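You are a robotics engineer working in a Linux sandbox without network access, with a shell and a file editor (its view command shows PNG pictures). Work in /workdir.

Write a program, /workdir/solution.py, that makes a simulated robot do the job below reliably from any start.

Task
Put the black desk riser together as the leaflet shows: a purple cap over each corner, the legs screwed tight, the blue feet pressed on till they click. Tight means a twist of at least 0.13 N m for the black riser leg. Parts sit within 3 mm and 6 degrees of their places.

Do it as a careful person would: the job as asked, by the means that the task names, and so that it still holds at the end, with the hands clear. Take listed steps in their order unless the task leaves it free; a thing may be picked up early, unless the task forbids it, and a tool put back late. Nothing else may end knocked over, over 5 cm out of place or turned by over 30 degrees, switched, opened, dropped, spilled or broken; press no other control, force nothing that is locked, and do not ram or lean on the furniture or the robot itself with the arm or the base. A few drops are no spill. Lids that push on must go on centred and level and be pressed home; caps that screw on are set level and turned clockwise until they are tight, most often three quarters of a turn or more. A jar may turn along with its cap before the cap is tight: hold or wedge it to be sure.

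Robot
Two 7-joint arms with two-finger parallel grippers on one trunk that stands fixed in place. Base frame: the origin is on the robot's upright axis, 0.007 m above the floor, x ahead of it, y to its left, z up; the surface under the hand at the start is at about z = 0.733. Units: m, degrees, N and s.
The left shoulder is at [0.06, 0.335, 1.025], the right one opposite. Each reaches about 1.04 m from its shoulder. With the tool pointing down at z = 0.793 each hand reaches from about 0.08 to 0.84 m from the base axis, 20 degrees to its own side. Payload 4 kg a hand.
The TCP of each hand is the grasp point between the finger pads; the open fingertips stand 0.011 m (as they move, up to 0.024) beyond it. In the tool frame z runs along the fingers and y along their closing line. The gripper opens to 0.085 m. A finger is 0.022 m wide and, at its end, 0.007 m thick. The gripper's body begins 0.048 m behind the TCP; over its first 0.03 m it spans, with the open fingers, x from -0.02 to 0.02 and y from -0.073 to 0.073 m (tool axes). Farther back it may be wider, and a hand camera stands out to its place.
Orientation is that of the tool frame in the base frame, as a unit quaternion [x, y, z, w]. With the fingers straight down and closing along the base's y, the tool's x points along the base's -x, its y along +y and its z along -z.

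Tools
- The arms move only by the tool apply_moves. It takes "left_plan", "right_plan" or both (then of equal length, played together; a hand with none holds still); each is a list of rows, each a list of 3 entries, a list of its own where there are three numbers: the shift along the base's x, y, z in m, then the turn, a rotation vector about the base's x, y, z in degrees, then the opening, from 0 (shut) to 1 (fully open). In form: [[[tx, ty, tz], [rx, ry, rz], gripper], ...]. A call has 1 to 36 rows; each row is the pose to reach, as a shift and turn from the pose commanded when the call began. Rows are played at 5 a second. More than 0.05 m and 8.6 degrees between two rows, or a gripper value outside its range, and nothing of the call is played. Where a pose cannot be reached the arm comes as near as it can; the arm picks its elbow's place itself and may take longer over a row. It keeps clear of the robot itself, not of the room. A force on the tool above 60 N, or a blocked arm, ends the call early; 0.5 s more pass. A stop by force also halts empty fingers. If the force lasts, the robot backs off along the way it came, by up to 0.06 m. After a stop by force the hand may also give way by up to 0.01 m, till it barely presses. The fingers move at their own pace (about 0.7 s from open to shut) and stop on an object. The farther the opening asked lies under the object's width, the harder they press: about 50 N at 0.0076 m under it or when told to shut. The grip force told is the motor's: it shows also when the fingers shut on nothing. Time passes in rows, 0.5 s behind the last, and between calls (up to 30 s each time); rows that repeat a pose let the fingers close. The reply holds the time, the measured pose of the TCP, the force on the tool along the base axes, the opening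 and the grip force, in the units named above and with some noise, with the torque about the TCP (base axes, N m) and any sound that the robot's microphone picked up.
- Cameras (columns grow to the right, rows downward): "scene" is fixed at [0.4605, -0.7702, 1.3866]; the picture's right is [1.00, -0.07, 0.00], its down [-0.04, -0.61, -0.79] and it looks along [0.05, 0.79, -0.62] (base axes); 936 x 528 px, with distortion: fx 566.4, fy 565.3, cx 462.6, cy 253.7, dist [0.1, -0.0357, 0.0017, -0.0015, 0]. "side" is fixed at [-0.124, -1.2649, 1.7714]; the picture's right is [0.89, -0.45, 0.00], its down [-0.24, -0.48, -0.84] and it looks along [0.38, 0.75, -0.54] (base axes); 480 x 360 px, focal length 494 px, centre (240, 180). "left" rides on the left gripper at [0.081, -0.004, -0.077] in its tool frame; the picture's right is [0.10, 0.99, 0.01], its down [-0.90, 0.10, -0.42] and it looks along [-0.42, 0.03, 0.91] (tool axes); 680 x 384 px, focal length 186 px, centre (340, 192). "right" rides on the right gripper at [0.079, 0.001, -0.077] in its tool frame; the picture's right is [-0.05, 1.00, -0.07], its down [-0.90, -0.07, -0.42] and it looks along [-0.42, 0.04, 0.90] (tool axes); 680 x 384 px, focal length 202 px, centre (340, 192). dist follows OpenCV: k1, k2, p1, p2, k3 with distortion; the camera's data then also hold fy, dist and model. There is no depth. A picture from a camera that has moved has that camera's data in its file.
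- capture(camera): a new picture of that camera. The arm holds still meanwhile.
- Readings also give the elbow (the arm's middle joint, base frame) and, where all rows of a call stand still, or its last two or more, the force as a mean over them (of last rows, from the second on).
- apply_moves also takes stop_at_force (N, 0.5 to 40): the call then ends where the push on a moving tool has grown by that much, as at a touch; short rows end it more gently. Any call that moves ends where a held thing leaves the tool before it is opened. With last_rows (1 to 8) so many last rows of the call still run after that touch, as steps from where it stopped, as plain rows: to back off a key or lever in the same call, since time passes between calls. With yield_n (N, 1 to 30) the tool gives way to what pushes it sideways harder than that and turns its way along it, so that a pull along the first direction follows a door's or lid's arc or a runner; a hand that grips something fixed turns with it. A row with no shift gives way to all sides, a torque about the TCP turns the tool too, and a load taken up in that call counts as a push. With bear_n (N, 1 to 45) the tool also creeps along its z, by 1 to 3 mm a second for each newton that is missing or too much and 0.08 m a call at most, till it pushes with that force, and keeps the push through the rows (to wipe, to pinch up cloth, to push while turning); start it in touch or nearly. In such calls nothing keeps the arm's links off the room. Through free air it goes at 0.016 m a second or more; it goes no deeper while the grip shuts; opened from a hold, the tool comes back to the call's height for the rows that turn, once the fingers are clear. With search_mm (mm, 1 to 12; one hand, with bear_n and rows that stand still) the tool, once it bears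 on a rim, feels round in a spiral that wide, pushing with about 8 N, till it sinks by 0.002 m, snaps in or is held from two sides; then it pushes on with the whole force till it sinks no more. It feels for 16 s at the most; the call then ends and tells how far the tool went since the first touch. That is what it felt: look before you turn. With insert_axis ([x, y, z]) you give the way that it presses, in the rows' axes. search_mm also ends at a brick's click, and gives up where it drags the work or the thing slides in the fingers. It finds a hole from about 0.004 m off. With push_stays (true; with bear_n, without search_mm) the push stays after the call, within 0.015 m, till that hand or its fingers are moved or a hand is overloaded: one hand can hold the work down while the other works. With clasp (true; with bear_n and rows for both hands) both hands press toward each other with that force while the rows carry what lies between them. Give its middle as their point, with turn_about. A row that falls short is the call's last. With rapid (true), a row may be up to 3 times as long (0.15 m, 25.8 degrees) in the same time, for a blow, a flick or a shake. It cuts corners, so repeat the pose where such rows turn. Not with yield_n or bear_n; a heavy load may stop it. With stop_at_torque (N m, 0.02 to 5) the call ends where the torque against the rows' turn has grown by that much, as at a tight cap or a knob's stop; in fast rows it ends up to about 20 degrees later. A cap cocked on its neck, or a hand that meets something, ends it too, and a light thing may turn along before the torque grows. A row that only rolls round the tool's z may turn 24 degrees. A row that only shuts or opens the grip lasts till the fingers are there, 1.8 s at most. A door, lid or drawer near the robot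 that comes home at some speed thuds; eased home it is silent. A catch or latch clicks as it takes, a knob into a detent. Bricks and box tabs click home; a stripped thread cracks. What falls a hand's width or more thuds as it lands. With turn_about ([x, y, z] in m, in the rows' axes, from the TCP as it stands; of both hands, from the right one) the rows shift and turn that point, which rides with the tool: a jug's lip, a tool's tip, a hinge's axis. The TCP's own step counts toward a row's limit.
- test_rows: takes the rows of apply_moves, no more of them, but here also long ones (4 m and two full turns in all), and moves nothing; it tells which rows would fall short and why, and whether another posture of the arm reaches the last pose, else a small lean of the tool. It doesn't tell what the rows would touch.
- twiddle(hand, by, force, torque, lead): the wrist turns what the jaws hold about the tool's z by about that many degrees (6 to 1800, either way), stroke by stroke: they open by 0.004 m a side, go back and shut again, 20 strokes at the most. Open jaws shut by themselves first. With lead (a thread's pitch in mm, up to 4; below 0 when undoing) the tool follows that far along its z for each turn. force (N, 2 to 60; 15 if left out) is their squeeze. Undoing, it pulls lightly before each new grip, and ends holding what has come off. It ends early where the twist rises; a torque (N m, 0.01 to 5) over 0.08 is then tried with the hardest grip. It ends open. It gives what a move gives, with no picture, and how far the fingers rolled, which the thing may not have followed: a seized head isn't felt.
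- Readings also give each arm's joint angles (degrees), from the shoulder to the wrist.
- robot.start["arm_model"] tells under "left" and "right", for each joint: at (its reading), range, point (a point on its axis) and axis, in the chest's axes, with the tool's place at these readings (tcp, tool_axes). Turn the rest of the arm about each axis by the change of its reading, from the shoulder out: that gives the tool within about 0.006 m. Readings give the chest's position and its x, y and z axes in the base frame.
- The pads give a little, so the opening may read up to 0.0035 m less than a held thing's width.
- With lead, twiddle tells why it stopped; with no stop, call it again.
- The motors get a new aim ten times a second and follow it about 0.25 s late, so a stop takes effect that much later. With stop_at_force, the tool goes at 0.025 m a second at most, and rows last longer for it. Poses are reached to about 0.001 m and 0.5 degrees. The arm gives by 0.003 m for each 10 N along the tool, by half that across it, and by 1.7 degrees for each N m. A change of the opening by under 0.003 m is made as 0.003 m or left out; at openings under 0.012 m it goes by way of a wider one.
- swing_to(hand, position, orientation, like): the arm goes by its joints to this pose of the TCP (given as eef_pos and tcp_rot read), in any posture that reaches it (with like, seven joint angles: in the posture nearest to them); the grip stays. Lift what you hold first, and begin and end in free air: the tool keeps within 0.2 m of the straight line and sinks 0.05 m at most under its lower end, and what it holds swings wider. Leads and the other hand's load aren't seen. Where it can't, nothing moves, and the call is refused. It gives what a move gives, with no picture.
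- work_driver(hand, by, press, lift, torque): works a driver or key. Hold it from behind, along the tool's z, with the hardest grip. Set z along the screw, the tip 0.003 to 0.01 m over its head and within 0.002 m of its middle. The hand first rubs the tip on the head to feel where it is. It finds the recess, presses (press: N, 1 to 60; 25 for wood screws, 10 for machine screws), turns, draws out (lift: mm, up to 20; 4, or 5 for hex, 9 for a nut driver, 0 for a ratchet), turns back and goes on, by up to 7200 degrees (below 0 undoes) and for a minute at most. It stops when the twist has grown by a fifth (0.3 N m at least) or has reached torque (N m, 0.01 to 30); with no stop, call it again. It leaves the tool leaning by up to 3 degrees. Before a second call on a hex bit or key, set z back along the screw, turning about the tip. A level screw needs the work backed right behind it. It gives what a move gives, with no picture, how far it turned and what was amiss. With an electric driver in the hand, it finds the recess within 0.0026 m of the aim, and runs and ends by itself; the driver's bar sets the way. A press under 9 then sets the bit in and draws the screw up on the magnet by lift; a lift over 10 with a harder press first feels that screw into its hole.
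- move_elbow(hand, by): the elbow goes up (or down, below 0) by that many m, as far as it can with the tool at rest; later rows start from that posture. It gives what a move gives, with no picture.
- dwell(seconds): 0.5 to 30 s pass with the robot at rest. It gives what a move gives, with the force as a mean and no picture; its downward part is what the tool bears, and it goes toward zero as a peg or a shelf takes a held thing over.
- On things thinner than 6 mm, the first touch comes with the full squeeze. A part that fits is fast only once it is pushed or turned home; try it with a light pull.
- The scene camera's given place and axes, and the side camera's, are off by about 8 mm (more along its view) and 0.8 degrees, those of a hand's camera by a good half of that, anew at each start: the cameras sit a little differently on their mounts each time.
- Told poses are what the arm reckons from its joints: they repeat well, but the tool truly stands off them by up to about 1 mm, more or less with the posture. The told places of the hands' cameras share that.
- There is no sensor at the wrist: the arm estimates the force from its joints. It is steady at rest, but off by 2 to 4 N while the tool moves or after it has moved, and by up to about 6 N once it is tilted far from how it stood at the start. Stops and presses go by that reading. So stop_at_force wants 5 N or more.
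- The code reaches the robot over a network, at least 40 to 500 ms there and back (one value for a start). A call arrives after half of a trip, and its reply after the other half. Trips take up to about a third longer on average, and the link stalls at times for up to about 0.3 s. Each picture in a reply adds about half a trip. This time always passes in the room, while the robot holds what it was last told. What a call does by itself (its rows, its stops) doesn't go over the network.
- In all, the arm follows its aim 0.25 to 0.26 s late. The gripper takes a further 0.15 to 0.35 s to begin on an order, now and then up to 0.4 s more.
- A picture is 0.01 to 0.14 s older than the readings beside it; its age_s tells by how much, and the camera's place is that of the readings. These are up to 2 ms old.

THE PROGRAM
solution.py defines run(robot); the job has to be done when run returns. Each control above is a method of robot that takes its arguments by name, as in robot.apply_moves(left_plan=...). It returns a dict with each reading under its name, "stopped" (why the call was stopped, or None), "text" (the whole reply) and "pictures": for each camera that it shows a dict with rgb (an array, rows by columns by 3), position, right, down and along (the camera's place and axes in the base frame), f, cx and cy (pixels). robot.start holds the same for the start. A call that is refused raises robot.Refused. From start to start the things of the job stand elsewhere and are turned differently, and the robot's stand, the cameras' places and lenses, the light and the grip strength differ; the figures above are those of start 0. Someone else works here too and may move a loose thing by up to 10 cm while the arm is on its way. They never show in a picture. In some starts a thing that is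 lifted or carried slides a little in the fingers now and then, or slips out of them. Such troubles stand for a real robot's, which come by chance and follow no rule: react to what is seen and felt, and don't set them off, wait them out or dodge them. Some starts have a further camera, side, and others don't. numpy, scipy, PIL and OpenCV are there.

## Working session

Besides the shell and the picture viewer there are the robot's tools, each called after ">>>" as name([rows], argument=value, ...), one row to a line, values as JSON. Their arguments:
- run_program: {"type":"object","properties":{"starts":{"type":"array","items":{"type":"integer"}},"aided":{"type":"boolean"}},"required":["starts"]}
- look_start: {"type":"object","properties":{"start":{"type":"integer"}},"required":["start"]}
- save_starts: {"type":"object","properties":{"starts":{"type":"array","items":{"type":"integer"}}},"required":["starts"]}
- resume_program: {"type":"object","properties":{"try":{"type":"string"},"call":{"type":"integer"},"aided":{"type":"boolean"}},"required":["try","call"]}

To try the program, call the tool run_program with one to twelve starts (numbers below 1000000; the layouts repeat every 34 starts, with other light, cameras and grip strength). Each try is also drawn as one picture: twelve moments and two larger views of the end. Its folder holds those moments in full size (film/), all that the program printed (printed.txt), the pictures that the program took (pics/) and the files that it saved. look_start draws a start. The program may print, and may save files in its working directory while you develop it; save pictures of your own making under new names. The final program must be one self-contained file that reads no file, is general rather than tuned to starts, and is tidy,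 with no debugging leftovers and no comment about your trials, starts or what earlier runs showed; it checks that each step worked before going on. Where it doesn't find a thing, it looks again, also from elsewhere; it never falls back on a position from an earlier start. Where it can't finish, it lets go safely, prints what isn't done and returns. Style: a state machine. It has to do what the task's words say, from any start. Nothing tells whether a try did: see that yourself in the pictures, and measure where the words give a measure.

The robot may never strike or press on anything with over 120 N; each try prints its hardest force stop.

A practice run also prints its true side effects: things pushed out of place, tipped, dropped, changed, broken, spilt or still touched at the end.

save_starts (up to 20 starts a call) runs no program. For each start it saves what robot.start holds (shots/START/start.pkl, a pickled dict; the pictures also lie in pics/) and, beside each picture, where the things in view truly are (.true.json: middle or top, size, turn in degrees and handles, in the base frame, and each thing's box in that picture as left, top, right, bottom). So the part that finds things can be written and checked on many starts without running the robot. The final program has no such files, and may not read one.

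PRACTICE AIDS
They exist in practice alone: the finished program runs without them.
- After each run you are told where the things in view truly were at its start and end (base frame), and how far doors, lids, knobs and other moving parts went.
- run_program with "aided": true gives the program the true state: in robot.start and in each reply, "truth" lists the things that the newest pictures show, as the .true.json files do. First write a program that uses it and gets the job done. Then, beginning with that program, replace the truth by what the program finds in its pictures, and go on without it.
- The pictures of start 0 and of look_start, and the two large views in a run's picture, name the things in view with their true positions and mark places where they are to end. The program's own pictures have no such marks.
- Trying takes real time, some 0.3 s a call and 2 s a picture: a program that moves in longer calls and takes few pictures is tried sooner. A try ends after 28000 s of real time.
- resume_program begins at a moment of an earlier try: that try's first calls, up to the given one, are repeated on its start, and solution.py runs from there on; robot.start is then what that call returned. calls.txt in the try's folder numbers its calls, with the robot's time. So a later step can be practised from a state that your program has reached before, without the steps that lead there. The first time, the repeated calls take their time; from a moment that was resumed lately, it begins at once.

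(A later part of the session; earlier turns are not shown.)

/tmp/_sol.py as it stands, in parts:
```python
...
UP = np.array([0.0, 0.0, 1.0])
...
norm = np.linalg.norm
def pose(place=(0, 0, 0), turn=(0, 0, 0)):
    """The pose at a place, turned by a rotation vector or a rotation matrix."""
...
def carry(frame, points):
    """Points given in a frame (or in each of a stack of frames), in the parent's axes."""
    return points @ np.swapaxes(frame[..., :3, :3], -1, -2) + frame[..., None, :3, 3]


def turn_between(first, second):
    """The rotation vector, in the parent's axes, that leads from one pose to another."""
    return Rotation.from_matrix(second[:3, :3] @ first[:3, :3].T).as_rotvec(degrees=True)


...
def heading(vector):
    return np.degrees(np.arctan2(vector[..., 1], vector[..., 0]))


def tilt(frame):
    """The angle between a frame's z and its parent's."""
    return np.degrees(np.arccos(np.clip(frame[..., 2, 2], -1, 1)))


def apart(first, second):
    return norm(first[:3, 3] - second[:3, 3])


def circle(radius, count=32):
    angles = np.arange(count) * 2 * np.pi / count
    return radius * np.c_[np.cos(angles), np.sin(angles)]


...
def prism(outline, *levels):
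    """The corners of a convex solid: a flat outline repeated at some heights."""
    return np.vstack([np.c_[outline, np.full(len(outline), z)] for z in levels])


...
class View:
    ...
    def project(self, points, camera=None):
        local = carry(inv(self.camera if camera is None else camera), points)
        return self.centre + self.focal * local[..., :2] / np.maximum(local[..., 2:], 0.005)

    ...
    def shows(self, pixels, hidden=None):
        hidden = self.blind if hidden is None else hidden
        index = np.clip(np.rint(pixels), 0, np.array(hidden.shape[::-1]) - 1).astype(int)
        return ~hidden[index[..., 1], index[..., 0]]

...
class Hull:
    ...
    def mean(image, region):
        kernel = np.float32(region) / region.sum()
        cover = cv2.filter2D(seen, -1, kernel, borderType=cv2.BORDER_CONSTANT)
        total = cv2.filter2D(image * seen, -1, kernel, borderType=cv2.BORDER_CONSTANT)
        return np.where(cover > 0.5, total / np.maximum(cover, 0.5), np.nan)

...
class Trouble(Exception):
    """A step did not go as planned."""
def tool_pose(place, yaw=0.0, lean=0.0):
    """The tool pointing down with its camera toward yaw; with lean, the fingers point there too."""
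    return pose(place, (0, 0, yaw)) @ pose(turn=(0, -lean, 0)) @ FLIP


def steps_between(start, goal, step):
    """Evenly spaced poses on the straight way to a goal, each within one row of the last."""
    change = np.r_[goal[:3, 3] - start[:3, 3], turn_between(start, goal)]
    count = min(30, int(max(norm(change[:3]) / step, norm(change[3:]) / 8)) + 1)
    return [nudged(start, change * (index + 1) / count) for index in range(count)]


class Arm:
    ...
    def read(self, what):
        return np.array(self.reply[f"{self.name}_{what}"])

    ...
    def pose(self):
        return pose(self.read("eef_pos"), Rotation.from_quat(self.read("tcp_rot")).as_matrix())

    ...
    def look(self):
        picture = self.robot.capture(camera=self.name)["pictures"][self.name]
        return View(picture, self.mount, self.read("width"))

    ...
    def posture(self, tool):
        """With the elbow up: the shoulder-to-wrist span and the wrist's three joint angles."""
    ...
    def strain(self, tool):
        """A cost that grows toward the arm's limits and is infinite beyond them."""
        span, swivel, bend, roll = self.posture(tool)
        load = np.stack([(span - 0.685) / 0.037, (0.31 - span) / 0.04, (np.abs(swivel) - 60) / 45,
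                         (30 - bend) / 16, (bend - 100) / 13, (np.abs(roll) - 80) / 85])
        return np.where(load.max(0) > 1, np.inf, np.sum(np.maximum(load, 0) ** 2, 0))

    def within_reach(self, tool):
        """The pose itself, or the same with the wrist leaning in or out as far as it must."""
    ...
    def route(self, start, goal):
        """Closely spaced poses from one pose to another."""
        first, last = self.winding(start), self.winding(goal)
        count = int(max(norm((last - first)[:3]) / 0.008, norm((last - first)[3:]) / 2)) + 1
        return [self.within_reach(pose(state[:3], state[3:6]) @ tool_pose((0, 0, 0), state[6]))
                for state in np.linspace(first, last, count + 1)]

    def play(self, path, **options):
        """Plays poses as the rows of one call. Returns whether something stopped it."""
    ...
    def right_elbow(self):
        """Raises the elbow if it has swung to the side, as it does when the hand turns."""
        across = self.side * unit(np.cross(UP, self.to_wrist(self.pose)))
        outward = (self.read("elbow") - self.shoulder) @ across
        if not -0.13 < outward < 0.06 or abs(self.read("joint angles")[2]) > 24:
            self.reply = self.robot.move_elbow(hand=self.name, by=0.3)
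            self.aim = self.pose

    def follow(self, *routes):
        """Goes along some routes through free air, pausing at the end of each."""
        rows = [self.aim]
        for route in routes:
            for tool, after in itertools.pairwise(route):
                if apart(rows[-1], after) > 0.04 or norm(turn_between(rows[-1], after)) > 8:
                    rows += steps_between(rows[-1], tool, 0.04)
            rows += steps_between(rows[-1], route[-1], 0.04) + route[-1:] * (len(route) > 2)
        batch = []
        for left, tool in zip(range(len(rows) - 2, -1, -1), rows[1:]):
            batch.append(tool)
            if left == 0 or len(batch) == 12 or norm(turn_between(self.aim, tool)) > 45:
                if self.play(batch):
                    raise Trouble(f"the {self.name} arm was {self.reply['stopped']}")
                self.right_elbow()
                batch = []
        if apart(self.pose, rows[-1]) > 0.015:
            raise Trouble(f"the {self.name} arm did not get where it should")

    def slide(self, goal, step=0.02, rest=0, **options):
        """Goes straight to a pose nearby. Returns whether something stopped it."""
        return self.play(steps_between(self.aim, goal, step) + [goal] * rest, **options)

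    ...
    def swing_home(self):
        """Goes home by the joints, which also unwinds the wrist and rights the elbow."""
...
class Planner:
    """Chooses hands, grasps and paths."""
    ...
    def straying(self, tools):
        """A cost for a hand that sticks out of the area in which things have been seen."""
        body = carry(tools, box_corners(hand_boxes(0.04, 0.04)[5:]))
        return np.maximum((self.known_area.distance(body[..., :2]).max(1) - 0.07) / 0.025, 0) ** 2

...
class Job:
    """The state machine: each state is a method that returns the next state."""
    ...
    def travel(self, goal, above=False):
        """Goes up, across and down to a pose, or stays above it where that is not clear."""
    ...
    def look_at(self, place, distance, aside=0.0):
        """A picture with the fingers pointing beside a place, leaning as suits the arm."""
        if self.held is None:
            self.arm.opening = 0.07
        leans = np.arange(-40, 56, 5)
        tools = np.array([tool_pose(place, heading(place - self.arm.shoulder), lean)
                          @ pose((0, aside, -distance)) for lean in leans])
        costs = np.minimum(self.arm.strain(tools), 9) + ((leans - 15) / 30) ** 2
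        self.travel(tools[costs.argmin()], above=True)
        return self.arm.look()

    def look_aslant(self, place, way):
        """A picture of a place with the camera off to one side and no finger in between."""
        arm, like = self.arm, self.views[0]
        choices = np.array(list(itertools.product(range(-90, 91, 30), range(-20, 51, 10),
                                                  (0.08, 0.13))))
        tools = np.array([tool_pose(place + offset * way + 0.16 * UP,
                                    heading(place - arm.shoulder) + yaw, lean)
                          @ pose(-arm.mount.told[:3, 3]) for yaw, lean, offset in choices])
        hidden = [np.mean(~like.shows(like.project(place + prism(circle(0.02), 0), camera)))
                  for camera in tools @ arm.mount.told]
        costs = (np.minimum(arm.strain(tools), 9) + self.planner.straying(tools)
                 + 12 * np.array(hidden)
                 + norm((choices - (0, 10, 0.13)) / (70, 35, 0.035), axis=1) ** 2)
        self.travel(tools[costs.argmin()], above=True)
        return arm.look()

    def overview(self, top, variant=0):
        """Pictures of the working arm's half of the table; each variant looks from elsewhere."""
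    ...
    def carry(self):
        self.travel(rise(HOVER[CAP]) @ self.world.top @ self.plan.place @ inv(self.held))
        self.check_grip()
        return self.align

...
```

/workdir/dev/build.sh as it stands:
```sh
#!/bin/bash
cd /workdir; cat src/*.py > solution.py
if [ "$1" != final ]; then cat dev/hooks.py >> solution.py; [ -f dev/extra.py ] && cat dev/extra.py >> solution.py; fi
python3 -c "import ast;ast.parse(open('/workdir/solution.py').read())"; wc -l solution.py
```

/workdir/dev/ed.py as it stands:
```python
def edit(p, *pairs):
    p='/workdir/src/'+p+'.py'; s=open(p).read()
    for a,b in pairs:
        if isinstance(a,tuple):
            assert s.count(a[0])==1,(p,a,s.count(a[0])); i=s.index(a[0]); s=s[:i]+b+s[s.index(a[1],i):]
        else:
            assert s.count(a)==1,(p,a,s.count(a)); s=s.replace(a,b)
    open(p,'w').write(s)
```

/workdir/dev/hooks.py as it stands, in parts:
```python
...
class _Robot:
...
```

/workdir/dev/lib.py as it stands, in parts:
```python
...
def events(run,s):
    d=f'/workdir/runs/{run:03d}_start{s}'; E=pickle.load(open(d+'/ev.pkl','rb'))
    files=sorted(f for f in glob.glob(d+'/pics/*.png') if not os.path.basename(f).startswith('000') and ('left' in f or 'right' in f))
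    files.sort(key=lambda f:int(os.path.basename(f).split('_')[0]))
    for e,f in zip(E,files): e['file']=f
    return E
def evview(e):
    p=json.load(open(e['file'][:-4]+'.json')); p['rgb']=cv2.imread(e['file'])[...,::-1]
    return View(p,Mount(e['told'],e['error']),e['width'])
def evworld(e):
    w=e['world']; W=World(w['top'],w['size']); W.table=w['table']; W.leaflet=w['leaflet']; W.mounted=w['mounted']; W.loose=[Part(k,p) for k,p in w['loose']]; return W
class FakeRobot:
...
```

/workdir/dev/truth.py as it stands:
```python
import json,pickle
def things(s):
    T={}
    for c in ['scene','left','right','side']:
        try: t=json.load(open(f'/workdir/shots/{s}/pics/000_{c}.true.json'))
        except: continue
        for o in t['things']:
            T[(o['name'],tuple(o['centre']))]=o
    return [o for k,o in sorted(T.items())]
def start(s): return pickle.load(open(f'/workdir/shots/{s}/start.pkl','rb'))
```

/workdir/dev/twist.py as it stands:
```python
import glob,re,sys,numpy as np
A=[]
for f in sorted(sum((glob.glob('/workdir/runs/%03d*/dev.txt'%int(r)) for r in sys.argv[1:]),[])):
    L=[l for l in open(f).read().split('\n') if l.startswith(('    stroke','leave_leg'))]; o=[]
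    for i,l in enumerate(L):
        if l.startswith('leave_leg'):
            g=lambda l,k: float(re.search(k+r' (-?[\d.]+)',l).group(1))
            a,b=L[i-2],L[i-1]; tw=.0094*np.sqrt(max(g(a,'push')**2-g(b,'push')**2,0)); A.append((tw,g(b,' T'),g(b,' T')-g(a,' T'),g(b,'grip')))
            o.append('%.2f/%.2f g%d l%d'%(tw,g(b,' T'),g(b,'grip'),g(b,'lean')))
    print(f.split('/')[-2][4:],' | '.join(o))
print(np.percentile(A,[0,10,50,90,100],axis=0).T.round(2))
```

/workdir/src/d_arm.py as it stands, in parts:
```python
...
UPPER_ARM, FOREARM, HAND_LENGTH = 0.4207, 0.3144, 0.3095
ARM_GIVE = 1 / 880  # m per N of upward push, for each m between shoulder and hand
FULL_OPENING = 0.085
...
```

```bash
cd /workdir && cat > /tmp/e.py <<'EOF'
exec(open('/workdir/dev/ed.py').read())
edit('d_arm',
('''        load = np.stack([(span - 0.685) / 0.037, (0.31 - span) / 0.04, (np.abs(swivel) - 60) / 45,
                         (30 - bend) / 16, (bend - 100) / 13, (np.abs(roll) - 80) / 85])
''','''        off_column = norm((tool[..., :3, 3] - self.shoulder)[..., :2], axis=-1)
        load = np.stack([(span - 0.685) / 0.037, (0.31 - span) / 0.04, (np.abs(swivel) - 60) / 45,
                         (30 - bend) / 16, (bend - 100) / 13, (np.abs(roll) - 80) / 85,
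                         (0.19 - off_column) / 0.035])
'''),
(('''    def follow(self, *routes):''','''        rows = [self.aim]'''),
'''    def follow(self, *routes, retreat=True):
        """Goes along some routes through free air, and back again if it cannot get through."""
'''),
(('''        for left, tool in zip(''','''    def slide('''),
'''        for index, tool in enumerate(rows[1:], 2):
            batch.append(tool)
            if index < len(rows) and len(batch) < 12 and norm(turn_between(self.aim, tool)) < 45:
                continue
            if self.play(steps_between(self.aim, batch[0], 0.045) + batch[1:]):
                raise Trouble(f"the {self.name} arm was {self.reply['stopped']}")
            self.right_elbow()
            batch = []
            if apart(self.pose, tool) > 0.015:
                if retreat:
                    reached = np.argmin([apart(self.pose, row) for row in rows[:index]])
                    self.follow([self.aim, *rows[reached::-1]], retreat=False)
                raise Trouble(f"the {self.name} arm did not get where it should")

'''))
edit('g_job',
(('''        choices = np.array(list(itertools.product(range(-90, 91, 30)''','''        self.travel(tools[costs.argmin()], above=True)
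        return arm.look()

    def overview'''),
'''        choices = np.array(list(itertools.product(range(-90, 91, 30), range(-20, 51, 10),
                                                  (0.03, 0.08, 0.13))))
        tools = np.array([arm.within_reach(tool_pose(place + offset * way + 0.16 * UP,
                                                     heading(place - arm.shoulder) + yaw, lean)
                                           @ pose(-arm.mount.told[:3, 3]))
                          for yaw, lean, offset in choices])
        cameras = tools @ arm.mount.told
        choices[:, 2] = (cameras[:, :3, 3] - place) @ way / (way @ way)
        hidden = [np.mean(~like.shows(like.project(place + prism(circle(0.02), 0), camera)))
                  for camera in cameras]
        costs = (np.minimum(arm.strain(tools), 99) + self.planner.straying(tools)
                 + 12 * np.array(hidden)
                 + norm((choices - (0, 10, 0.13)) / (70, 35, 0.035), axis=1) ** 2)
'''))
EOF
python3 /tmp/e.py; cat > /tmp/t.py <<'EOF'
exec(open('/workdir/dev/lib.py').read())
np.set_printoptions(precision=3)
E=events(25,2056); e=[e for e in E if e['state']=='inspect'][-1]
J=Job(FakeRobot(16)); J.world=W=evworld(e); J.planner=Planner(W,J.arms); J.views=[evview(e)]
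def tr(goal,above):
    A=J.arm; cam=goal@A.mount.told
    like=J.views[0]
    print(' ',goal[:3,3],'lean %.0f'%(180-tilt(goal)),np.array(A.posture(goal)),'strain %.1f'%A.strain(goal),'cam',cam[:3,3]-place,'hid',np.mean(~like.shows(like.project(place + prism(circle(0.02), 0), cam))))
J.travel=tr; J.arm.look=lambda:None
for place in np.array([[.2996,.3673,.7607],[.26,.36,.76],[.35,.2,.76],[.6,.4,.76],[.82,.2,.76]]):
    print(place)
    for w in prism(circle(1,4),0): t=time.time(); J.look_aslant(place,w)
print(time.time()-t)
EOF
python3 /tmp/t.py
```

```text
[0.3   0.367 0.761]
  [0.351 0.355 0.842] lean 0 [ 0.317 -0.    29.914  3.749] strain 0.0 cam [0.13 0.   0.16] hid 0.0
  [0.228 0.44  0.857] lean 10 [ 0.285 -1.189 39.616  3.389] strain 0.4 cam [0.   0.13 0.16] hid 0.0
  [0.207 0.446 0.842] lean 12 [   0.275   -0.      36.935 -119.422] strain 1.0 cam [-0.066  0.01   0.166] hid 0.0
  [0.236 0.227 0.829] lean 11 [ 0.277  9.567 32.375 54.716] strain 0.7 cam [ 0.02  -0.143  0.142] hid 0.0
[0.26 0.36 0.76]
  [0.299 0.347 0.856] lean 10 [ 0.322 -0.902 42.186  2.768] strain 0.0 cam [0.13 0.   0.16] hid 0.0
  [0.21  0.45  0.828] lean 13 [ 0.276 -0.124 34.329 -0.753] strain 0.7 cam [0.024 0.148 0.128] hid 0.0
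  [0.167 0.451 0.856] lean 18 [   0.275    7.046   43.667 -116.509] strain 1.8 cam [-0.06   0.021  0.177] hid 0.0
  [0.196 0.22  0.828] lean 16 [ 0.275  8.643 36.186 62.686] strain 0.9 cam [ 0.023 -0.149  0.139] hid 0.0
[0.35 0.2  0.76]
  [0.433 0.264 0.841] lean 0 [  0.399  -0.     37.206 -44.268] strain 0.0 cam [0.13 0.   0.16] hid 0.0
  [0.286 0.323 0.828] lean 5 [ 0.276  2.616 28.418 11.958] strain 0.7 cam [0.022 0.129 0.14 ] hid 0.0
  [0.201 0.156 0.819] lean 20 [  0.303  23.215  37.234 156.417] strain 0.8 cam [-0.13  0.    0.16] hid 0.0
  [0.277 0.102 0.841] lean 0 [ 0.342 -0.    31.933 22.059] strain 0.0 cam [ 0.   -0.13  0.16] hid 0.0
[0.6  0.4  0.76]
  [0.666 0.391 0.828] lean 10 [ 0.564  0.447 43.712  2.074] strain 0.0 cam [0.13 0.   0.16] hid 0.0
  [0.537 0.481 0.841] lean 0 [ 0.514 -0.    49.265 19.834] strain 0.0 cam [0.   0.13 0.16] hid 0.0
  [0.453 0.356 0.819] lean 20 [  0.368  41.518  30.459 115.92 ] strain 0.2 cam [-0.13  0.    0.16] hid 0.0
  [0.536 0.261 0.828] lean 10 [ 0.443  6.1   29.833 22.766] strain 0.0 cam [ 0.   -0.13  0.16] hid 0.0
[0.82 0.2  0.76]
  [0.871 0.203 0.812] lean 30 [ 0.668 -0.907 35.94  -1.656] strain 0.0 cam [0.08 0.   0.16] hid 0.0
  [0.756 0.34  0.828] lean 10 [  0.651  -2.321  57.485 -12.421] strain 0.0 cam [0.   0.13 0.16] hid 0.0
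  [0.663 0.188 0.812] lean 30 [ 0.501 51.614 26.041 88.003] strain 0.1 cam [-0.13  0.    0.16] hid 0.0
  [0.773 0.077 0.819] lean 20 [ 0.659  5.321 47.053 14.404] strain 0.0 cam [ 0.   -0.13  0.16] hid 0.0
0.06691575050354004
```

```bash
cd /workdir && cat > /tmp/e.py <<'EOF'
exec(open('/workdir/dev/ed.py').read())
edit('d_arm',
('''        off_column = norm((tool[..., :3, 3] - self.shoulder)[..., :2], axis=-1)
''','''        off_column = norm((carry(tool, HAND_MIDDLE) - self.shoulder)[..., 0, :2], axis=-1)
'''),
('(0.19 - off_column) / 0.035','(0.2 - off_column) / 0.035'),
('''ARM_GIVE = 1''','''HAND_MIDDLE = np.array([[0.02, 0, -0.04]])
ARM_GIVE = 1'''))
EOF
python3 /tmp/e.py; python3 /tmp/t.py | head -10; cat dev/plantest.py | head -40; cat dev/extra_drop.py
```

```text
[0.3   0.367 0.761]
  [0.351 0.355 0.842] lean 0 [ 0.317 -0.    29.914  3.749] strain 0.0 cam [0.13 0.   0.16] hid 0.0
  [0.228 0.44  0.857] lean 10 [ 0.285 -1.189 39.616  3.389] strain 0.4 cam [0.   0.13 0.16] hid 0.0
  [0.207 0.446 0.842] lean 12 [   0.275   -0.      36.935 -119.422] strain 1.2 cam [-0.066  0.01   0.166] hid 0.0
  [0.236 0.227 0.829] lean 11 [ 0.277  9.567 32.375 54.716] strain 0.7 cam [ 0.02  -0.143  0.142] hid 0.0
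[0.26 0.36 0.76]
  [0.299 0.347 0.856] lean 10 [ 0.322 -0.902 42.186  2.768] strain 0.0 cam [0.13 0.   0.16] hid 0.0
  [0.21  0.45  0.828] lean 13 [ 0.276 -0.124 34.329 -0.753] strain 0.7 cam [0.024 0.148 0.128] hid 0.0
  [0.166 0.461 0.873] lean 26 [   0.313   10.041   54.832 -114.373] strain 1.1 cam [-0.054  0.031  0.191] hid 0.0
  [0.196 0.22  0.828] lean 16 [ 0.275  8.643 36.186 62.686] strain 0.8 cam [ 0.023 -0.149  0.139] hid 0.0
exec(open('/workdir/dev/lib.py').read())
import copy
np.set_printoptions(precision=0)
D=pickle.load(open('/workdir/dev/worlds12.pkl','rb')); mode=sys.argv[1]; N=int(sys.argv[2]); rng=np.random.default_rng(1)
kind={'lie':FOOT,'up':FOOT,'own':FOOT,'stand':FOOT,'leg':LEG,'cap':CAP,'capside':CAP,'capok':CAP}[mode]; res=[]; t0=time.time(); np_=0
if os.environ.get('NOEND'): Planner.end_grasp=lambda *a: pose()
for s in S12:
  out=[]
  for n in range(N):
    W=evworld(copy.deepcopy(D[s])); arms=arms_for(s); P=Planner(W,arms)
    mine=[p for p in W.loose if p.kind==kind]; rng.shuffle(mine); k=rng.integers(0,4); order=rng.permutation(4)
    if mode=='own':
        mine.sort(key=lambda p:lies(p.pose)); k=3
        if not lies(mine[-1].pose): continue
    W.mounted=[list(ORDER[:ORDER.index(kind)])+([kind] if c in order[:k] else []) for c in range(4)]
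    W.loose=[p for p in W.loose if ORDER.index(p.kind)>ORDER.index(kind)]+mine[k:]; p=mine[-1]
    while mode!='own':
        a=rng.uniform(); c=p.pose[:3,3]*a+(1-a)*W.seat(order[3],kind)[:3,3]+rng.normal(0,.05,3); c[2]=W.table
        if os.environ.get('NEAR'): c[:2]=W.seat(order[3],kind)[:2,3]+rng.uniform(.026,.075)*circle(1,36)[rng.integers(36)]
        if (np.abs((inv(W.top)@pose(c))[:2,3])<np.array(TOP_HALF)*W.size).all(): c[2]=W.top[2,3]
        f=pose(c,(0,0,rng.uniform(0,360)))
        if mode=='up': f=f@rise(24*W.size)@FLIP
        elif mode=='stand': pass
        elif mode=='cap': f=f@rise(17*W.size)@FLIP
        elif mode=='capok': f=f@rise(11*W.size)
        elif mode=='capside': f=f@rise(31.6*W.size)@pose(turn=(0,90,0))
        else: f=f@pose((0,0,RADIUS[kind]*W.size),(0,-90,0))@rise(-HEIGHT[kind]/2*W.size)
        pts=carry(f,W.part_points(kind)); ob=W.obstacles(p.pose); ob=ob[ob[:,2]>c[2]+.002]
        if c[0]>.3 and (inv(W.leaflet@pose(turn=(30,0,0)))@pose(c))[1,3]<-.015 and norm(pts[:,None]-ob[None],axis=2).min()>(.002 if os.environ.get('NEAR') else .008): p.pose=f; break
    o=''; ok=False; first=p.pose.copy()
    for step in range(7):
        if p.kind!=CAP and lies(p.pose): p.pose=p.pose@spin(heading(p.pose[2,:2]))
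        pl=P.plan(p,list(order[k:]),arms[0]); np_+=1
        if pl is None and len(p.shoves)<3:
            try:
                t1=time.time(); a,st,way=P.shove(p); p.shoves.append(way); p.pose=pose(SHOVE*way)@p.pose; o+='S%s%d(%.0fs)>'%(a.name[0],round(180-tilt(st)),time.time()-t1); continue
            except Trouble: pass
        if pl is None: o+='NONE'+(str(first[:2,3]*1000)+'%.0f'%heading(first[:3,2]) if step==0 else ''); break
        o+='%s%d/%.0f'%(pl.arm.name[0],round(180-tilt(pl.pick)),pl.cost)
        if pl.corner is not None: ok=True; break

def _drive(j, r, path):
    a = j.arm; L('    stroke %s lean %.0f n %d sq %.1f grip %.0f push %.1f Fz %.1f lag %.1f off %s T %.2f turns %.1f' % (a.name, 180 - tilt(a.pose), len(path), a.squeeze * 1000, a.read('grip_force'), r, a.read('ft_force')[2], (a.pose[2, 3] - a.aim[2, 3]) * 1000, (a.pose - a.aim)[:2, 3] * 1000, a.read('torque')[2], j.turns))
_wrap(Job, 'drive_leg', _drive)
def _free(j, r):
    if _S['truth'] and _S['state'] == 'try_leg':
        j.arm.look(); T = _S['truth']; leg = j.world.top @ j.plan.place
        L('      true', [(o['foot_top_z'][0], o['yaw'], o['tilt']) for o in T if o['name'] == _NAME[LEG] and norm(np.array(o['centre'][:2]) - leg[:2, 3]) < .03], 'seat %.4f' % leg[2, 3], [(o['centre'][:2], o['yaw']) for o in T if 'top' in o['name']])
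_wrap(Job, 'free_leg', _free)
_fr = Arm.feel_round
def feel_round(a):
    j = _S['job']; t = _S['t']; g = j.gap() * 1000; _fr(a)
    L('    felt gap %.1f -> %.1f' % (g, j.gap() * 1000), 'off', ((j.arm.pose @ j.held) - j.world.top @ j.plan.place)[:2, 3] * 1000, 'dt %.0f' % (_S['t'] - t))
Arm.feel_round = feel_round

# ---- practice only: let go of the part in mid-carry
_D = dict(left=None); _rng = np.random.default_rng()
_play = Arm.play
def play(a, path, **k):
    if _D['left'] is None or _S['state'] != 'carry': return _play(a, path, **k)
    if _D['left'] >= len(path):
        _D['left'] -= len(path); return _play(a, path, **k)
    n = _D['left']; _D['left'] = None; path = (list(path) + [path[-1]] * 4)[:n + 4]; w = float(a.read('width')) + 0.012
    rows = [[(t[:3, 3] - a.aim[:3, 3]).tolist(), turn_between(a.aim, t).tolist(), (w / FULL_OPENING) * (i >= n)] for i, t in enumerate(path)]
    a.reply = a.robot.apply_moves(**{a.name + '_plan': rows}); a.aim = a.pose; a.opening = w
    L('   DROPPED at', a.pose[:3, 3] * 1000)
    raise Trouble('dropped on purpose')
Arm.play = play
_D['leg'] = int(_rng.integers(0, 4))
def _picked(j, r):
    if j.part.kind == LEG:
        if _D['leg'] == 0: _D['left'] = int(_rng.integers(3, 12))
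        _D['leg'] -= 1
_wrap(Job, 'pick_up', _picked)
_puc = Job.push_until_click
Job.push_until_click = lambda j: None if _S['state'] == 'release' and j.plan.corner < 2 else _puc(j)
```

```bash
cd /workdir && grep -n "HAND_MIDDLE\|retreat" src/*.py && cat > dev/extra_probe.py <<'EOF'

def run(robot):
    _S['t0'] = time.time(); j = _S['job'] = Job(_Robot(robot)); rng = np.random.default_rng(0)
    for a in j.arms: a.swing_home()
    for a in j.arms:
        j.arm = a; a.opening = 0.07
        far = tool_pose((0.24, 0.36 * a.side, 0.95), 20 * a.side, 20)
        a.follow(a.route(a.aim, far))
        try: a.follow(a.route(a.aim, tool_pose((0.11, 0.32 * a.side, 0.93), 55 * a.side, 35)))
        except (Trouble, robot.Refused) as e: print(a.name, repr(e), 'back by', round(apart(a.pose, far), 4))
        a.follow(a.route(a.aim, a.home)); n = bad = 0
        while n < 12:
            ang = np.radians(rng.uniform(-70, 70)); r = rng.uniform(0.12, 0.2)
            p = a.shoulder + (r * np.cos(ang), r * np.sin(ang), 0); p[2] = rng.uniform(0.88, 1.08)
            t = tool_pose(p, np.degrees(ang) + rng.uniform(-130, 130), rng.uniform(-20, 50))
            off = norm((carry(t, HAND_MIDDLE) - a.shoulder)[0, :2])
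            if np.isinf(a.strain(t)) or off > 0.18: continue
            n += 1
            try: a.follow(a.route(a.aim, t))
            except (Trouble, robot.Refused) as e: bad += 1; print(a.name, repr(e), p * 1000, round(r, 3), round(off, 3), np.array(a.posture(t)))
            try: a.follow(a.route(a.aim, a.home))
            except (Trouble, robot.Refused) as e: print('home', repr(e)); a.swing_home()
        print(a.name, 'bad', bad, 'of', n)
EOF
cp dev/extra_probe.py dev/extra.py && dev/build.sh
```

```text
src/d_arm.py:4:HAND_MIDDLE = np.array([[0.02, 0, -0.04]])
src/d_arm.py:87:        off_column = norm((carry(tool, HAND_MIDDLE) - self.shoulder)[..., 0, :2], axis=-1)
src/d_arm.py:135:    def follow(self, *routes, retreat=True):
src/d_arm.py:153:                if retreat:
src/d_arm.py:155:                    self.follow([self.aim, *rows[reached::-1]], retreat=False)
1968 solution.py
```

>>> run_program(starts=[2], aided=true)

```text
start 2: the program ran to its end; ended at 292 s after 157 calls; force stops 0; side effects: none; picture: runs/026_start2/film.png
truly, at the start (base frame, m): black riser top middle [0.619, -0.001, 0.759], turned -93.0 degrees; purple corner cap middle [0.587, 0.426, 0.761], turned -162.0 degrees; purple corner cap middle [0.461, 0.064, 0.761], turned -82.0 degrees; purple corner cap middle [0.772, 0.227, 0.766], turned 172.0 degrees; purple corner cap middle [0.672, 0.267, 0.77], turned -58.0 degrees; black riser leg middle [0.666, -0.298, 0.816], turned 157.0 degrees; blue foot middle [0.459, 0.36, 0.759], turned -30.0 degrees; black riser leg middle [0.636, -0.401, 0.816], turned 18.0 degrees; blue foot middle [0.702, 0.363, 0.768], turned 38.0 degrees; black riser leg middle [0.59, -0.246, 0.816], turned 146.0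 degrees; blue foot middle [0.464, -0.115, 0.759], turned 65.0 degrees; black riser leg middle [0.562, -0.352, 0.816], turned 40.0 degrees; blue foot middle [0.462, -0.436, 0.759], turned 62.0 degrees; corner cap board middle [0.617, 0.278, 0.761], turned -93.0 degrees; leg board middle [0.583, -0.319, 0.756], turned -102.0 degrees
truly, at the end (base frame, m): black riser top middle [0.619, -0.001, 0.759], turned -93.0 degrees; purple corner cap middle [0.587, 0.426, 0.761], turned -162.0 degrees; purple corner cap middle [0.461, 0.064, 0.761], turned -82.0 degrees; purple corner cap middle [0.772, 0.227, 0.766], turned 172.0 degrees; purple corner cap middle [0.672, 0.267, 0.77], turned -58.0 degrees; black riser leg middle [0.666, -0.298, 0.816], turned 157.0 degrees; blue foot middle [0.459, 0.36, 0.759], turned -30.0 degrees; black riser leg middle [0.636, -0.401, 0.816], turned 18.0 degrees; blue foot middle [0.702, 0.363, 0.768], turned 38.0 degrees; black riser leg middle [0.59, -0.246, 0.816], turned 146.0 degrees; blue foot middle [0.464, -0.115, 0.759], turned 65.0 degrees; black riser leg middle [0.562, -0.352, 0.816], turned 40.0 degrees; blue foot middle [0.462, -0.436, 0.759], turned 62.0 degrees
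left Trouble('the left arm did not get where it should') back by 0.0006
left bad 0 of 12
right Trouble('the right arm did not get where it should') back by 0.0008
right bad 0 of 12
```

```bash
cd /workdir && cp dev/extra0.py dev/extra.py && dev/build.sh && rm -rf /tmp/src_027 && cp -r src /tmp/src_027 && tail -5 solution.py | cut -c1-100; python3 -c "print([2040+l for l in (12,19,20,21,22,23,24,25,29,30,33)])"; python3 dev/twist.py 25 2>&1 | tail -8 | cut -c1-200
```

```text
1959 solution.py
_fr = Arm.feel_round
def feel_round(a):
    j = _S['job']; t = _S['t']; g = j.gap() * 1000; _fr(a)
    L('    felt gap %.1f -> %.1f' % (g, j.gap() * 1000), 'off', ((j.arm.pose @ j.held) - j.world.top
Arm.feel_round = feel_round
[2052, 2059, 2060, 2061, 2062, 2063, 2064, 2065, 2069, 2070, 2073]
start2053 0.20/0.23 g26 l0 | 0.22/0.15 g26 l0 | 0.21/0.29 g26 l0 | 0.20/0.22 g27 l10
start2056 0.21/0.32 g36 l0 | 0.22/0.31 g36 l0 | 0.22/-0.01 g35 l0 | 0.22/0.08 g36 l0
start2068 0.22/0.37 g19 l0 | 0.21/0.13 g19 l21 | 0.19/0.27 g20 l0 | 0.19/0.45 g21 l1
start2072 0.20/0.14 g18 l1 | 0.20/0.11 g17 l0 | 0.20/0.33 g17 l0 | 0.17/0.26 g18 l21
[[ 1.5e-01  1.8e-01  2.1e-01  2.3e-01  2.3e-01]
 [-5.0e-02  9.0e-02  2.4e-01  3.6e-01  4.5e-01]
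 [-1.2e-01  2.0e-02  2.0e-01  4.5e-01  5.8e-01]
 [ 1.6e+01  1.7e+01  2.6e+01  4.3e+01  4.6e+01]]
```

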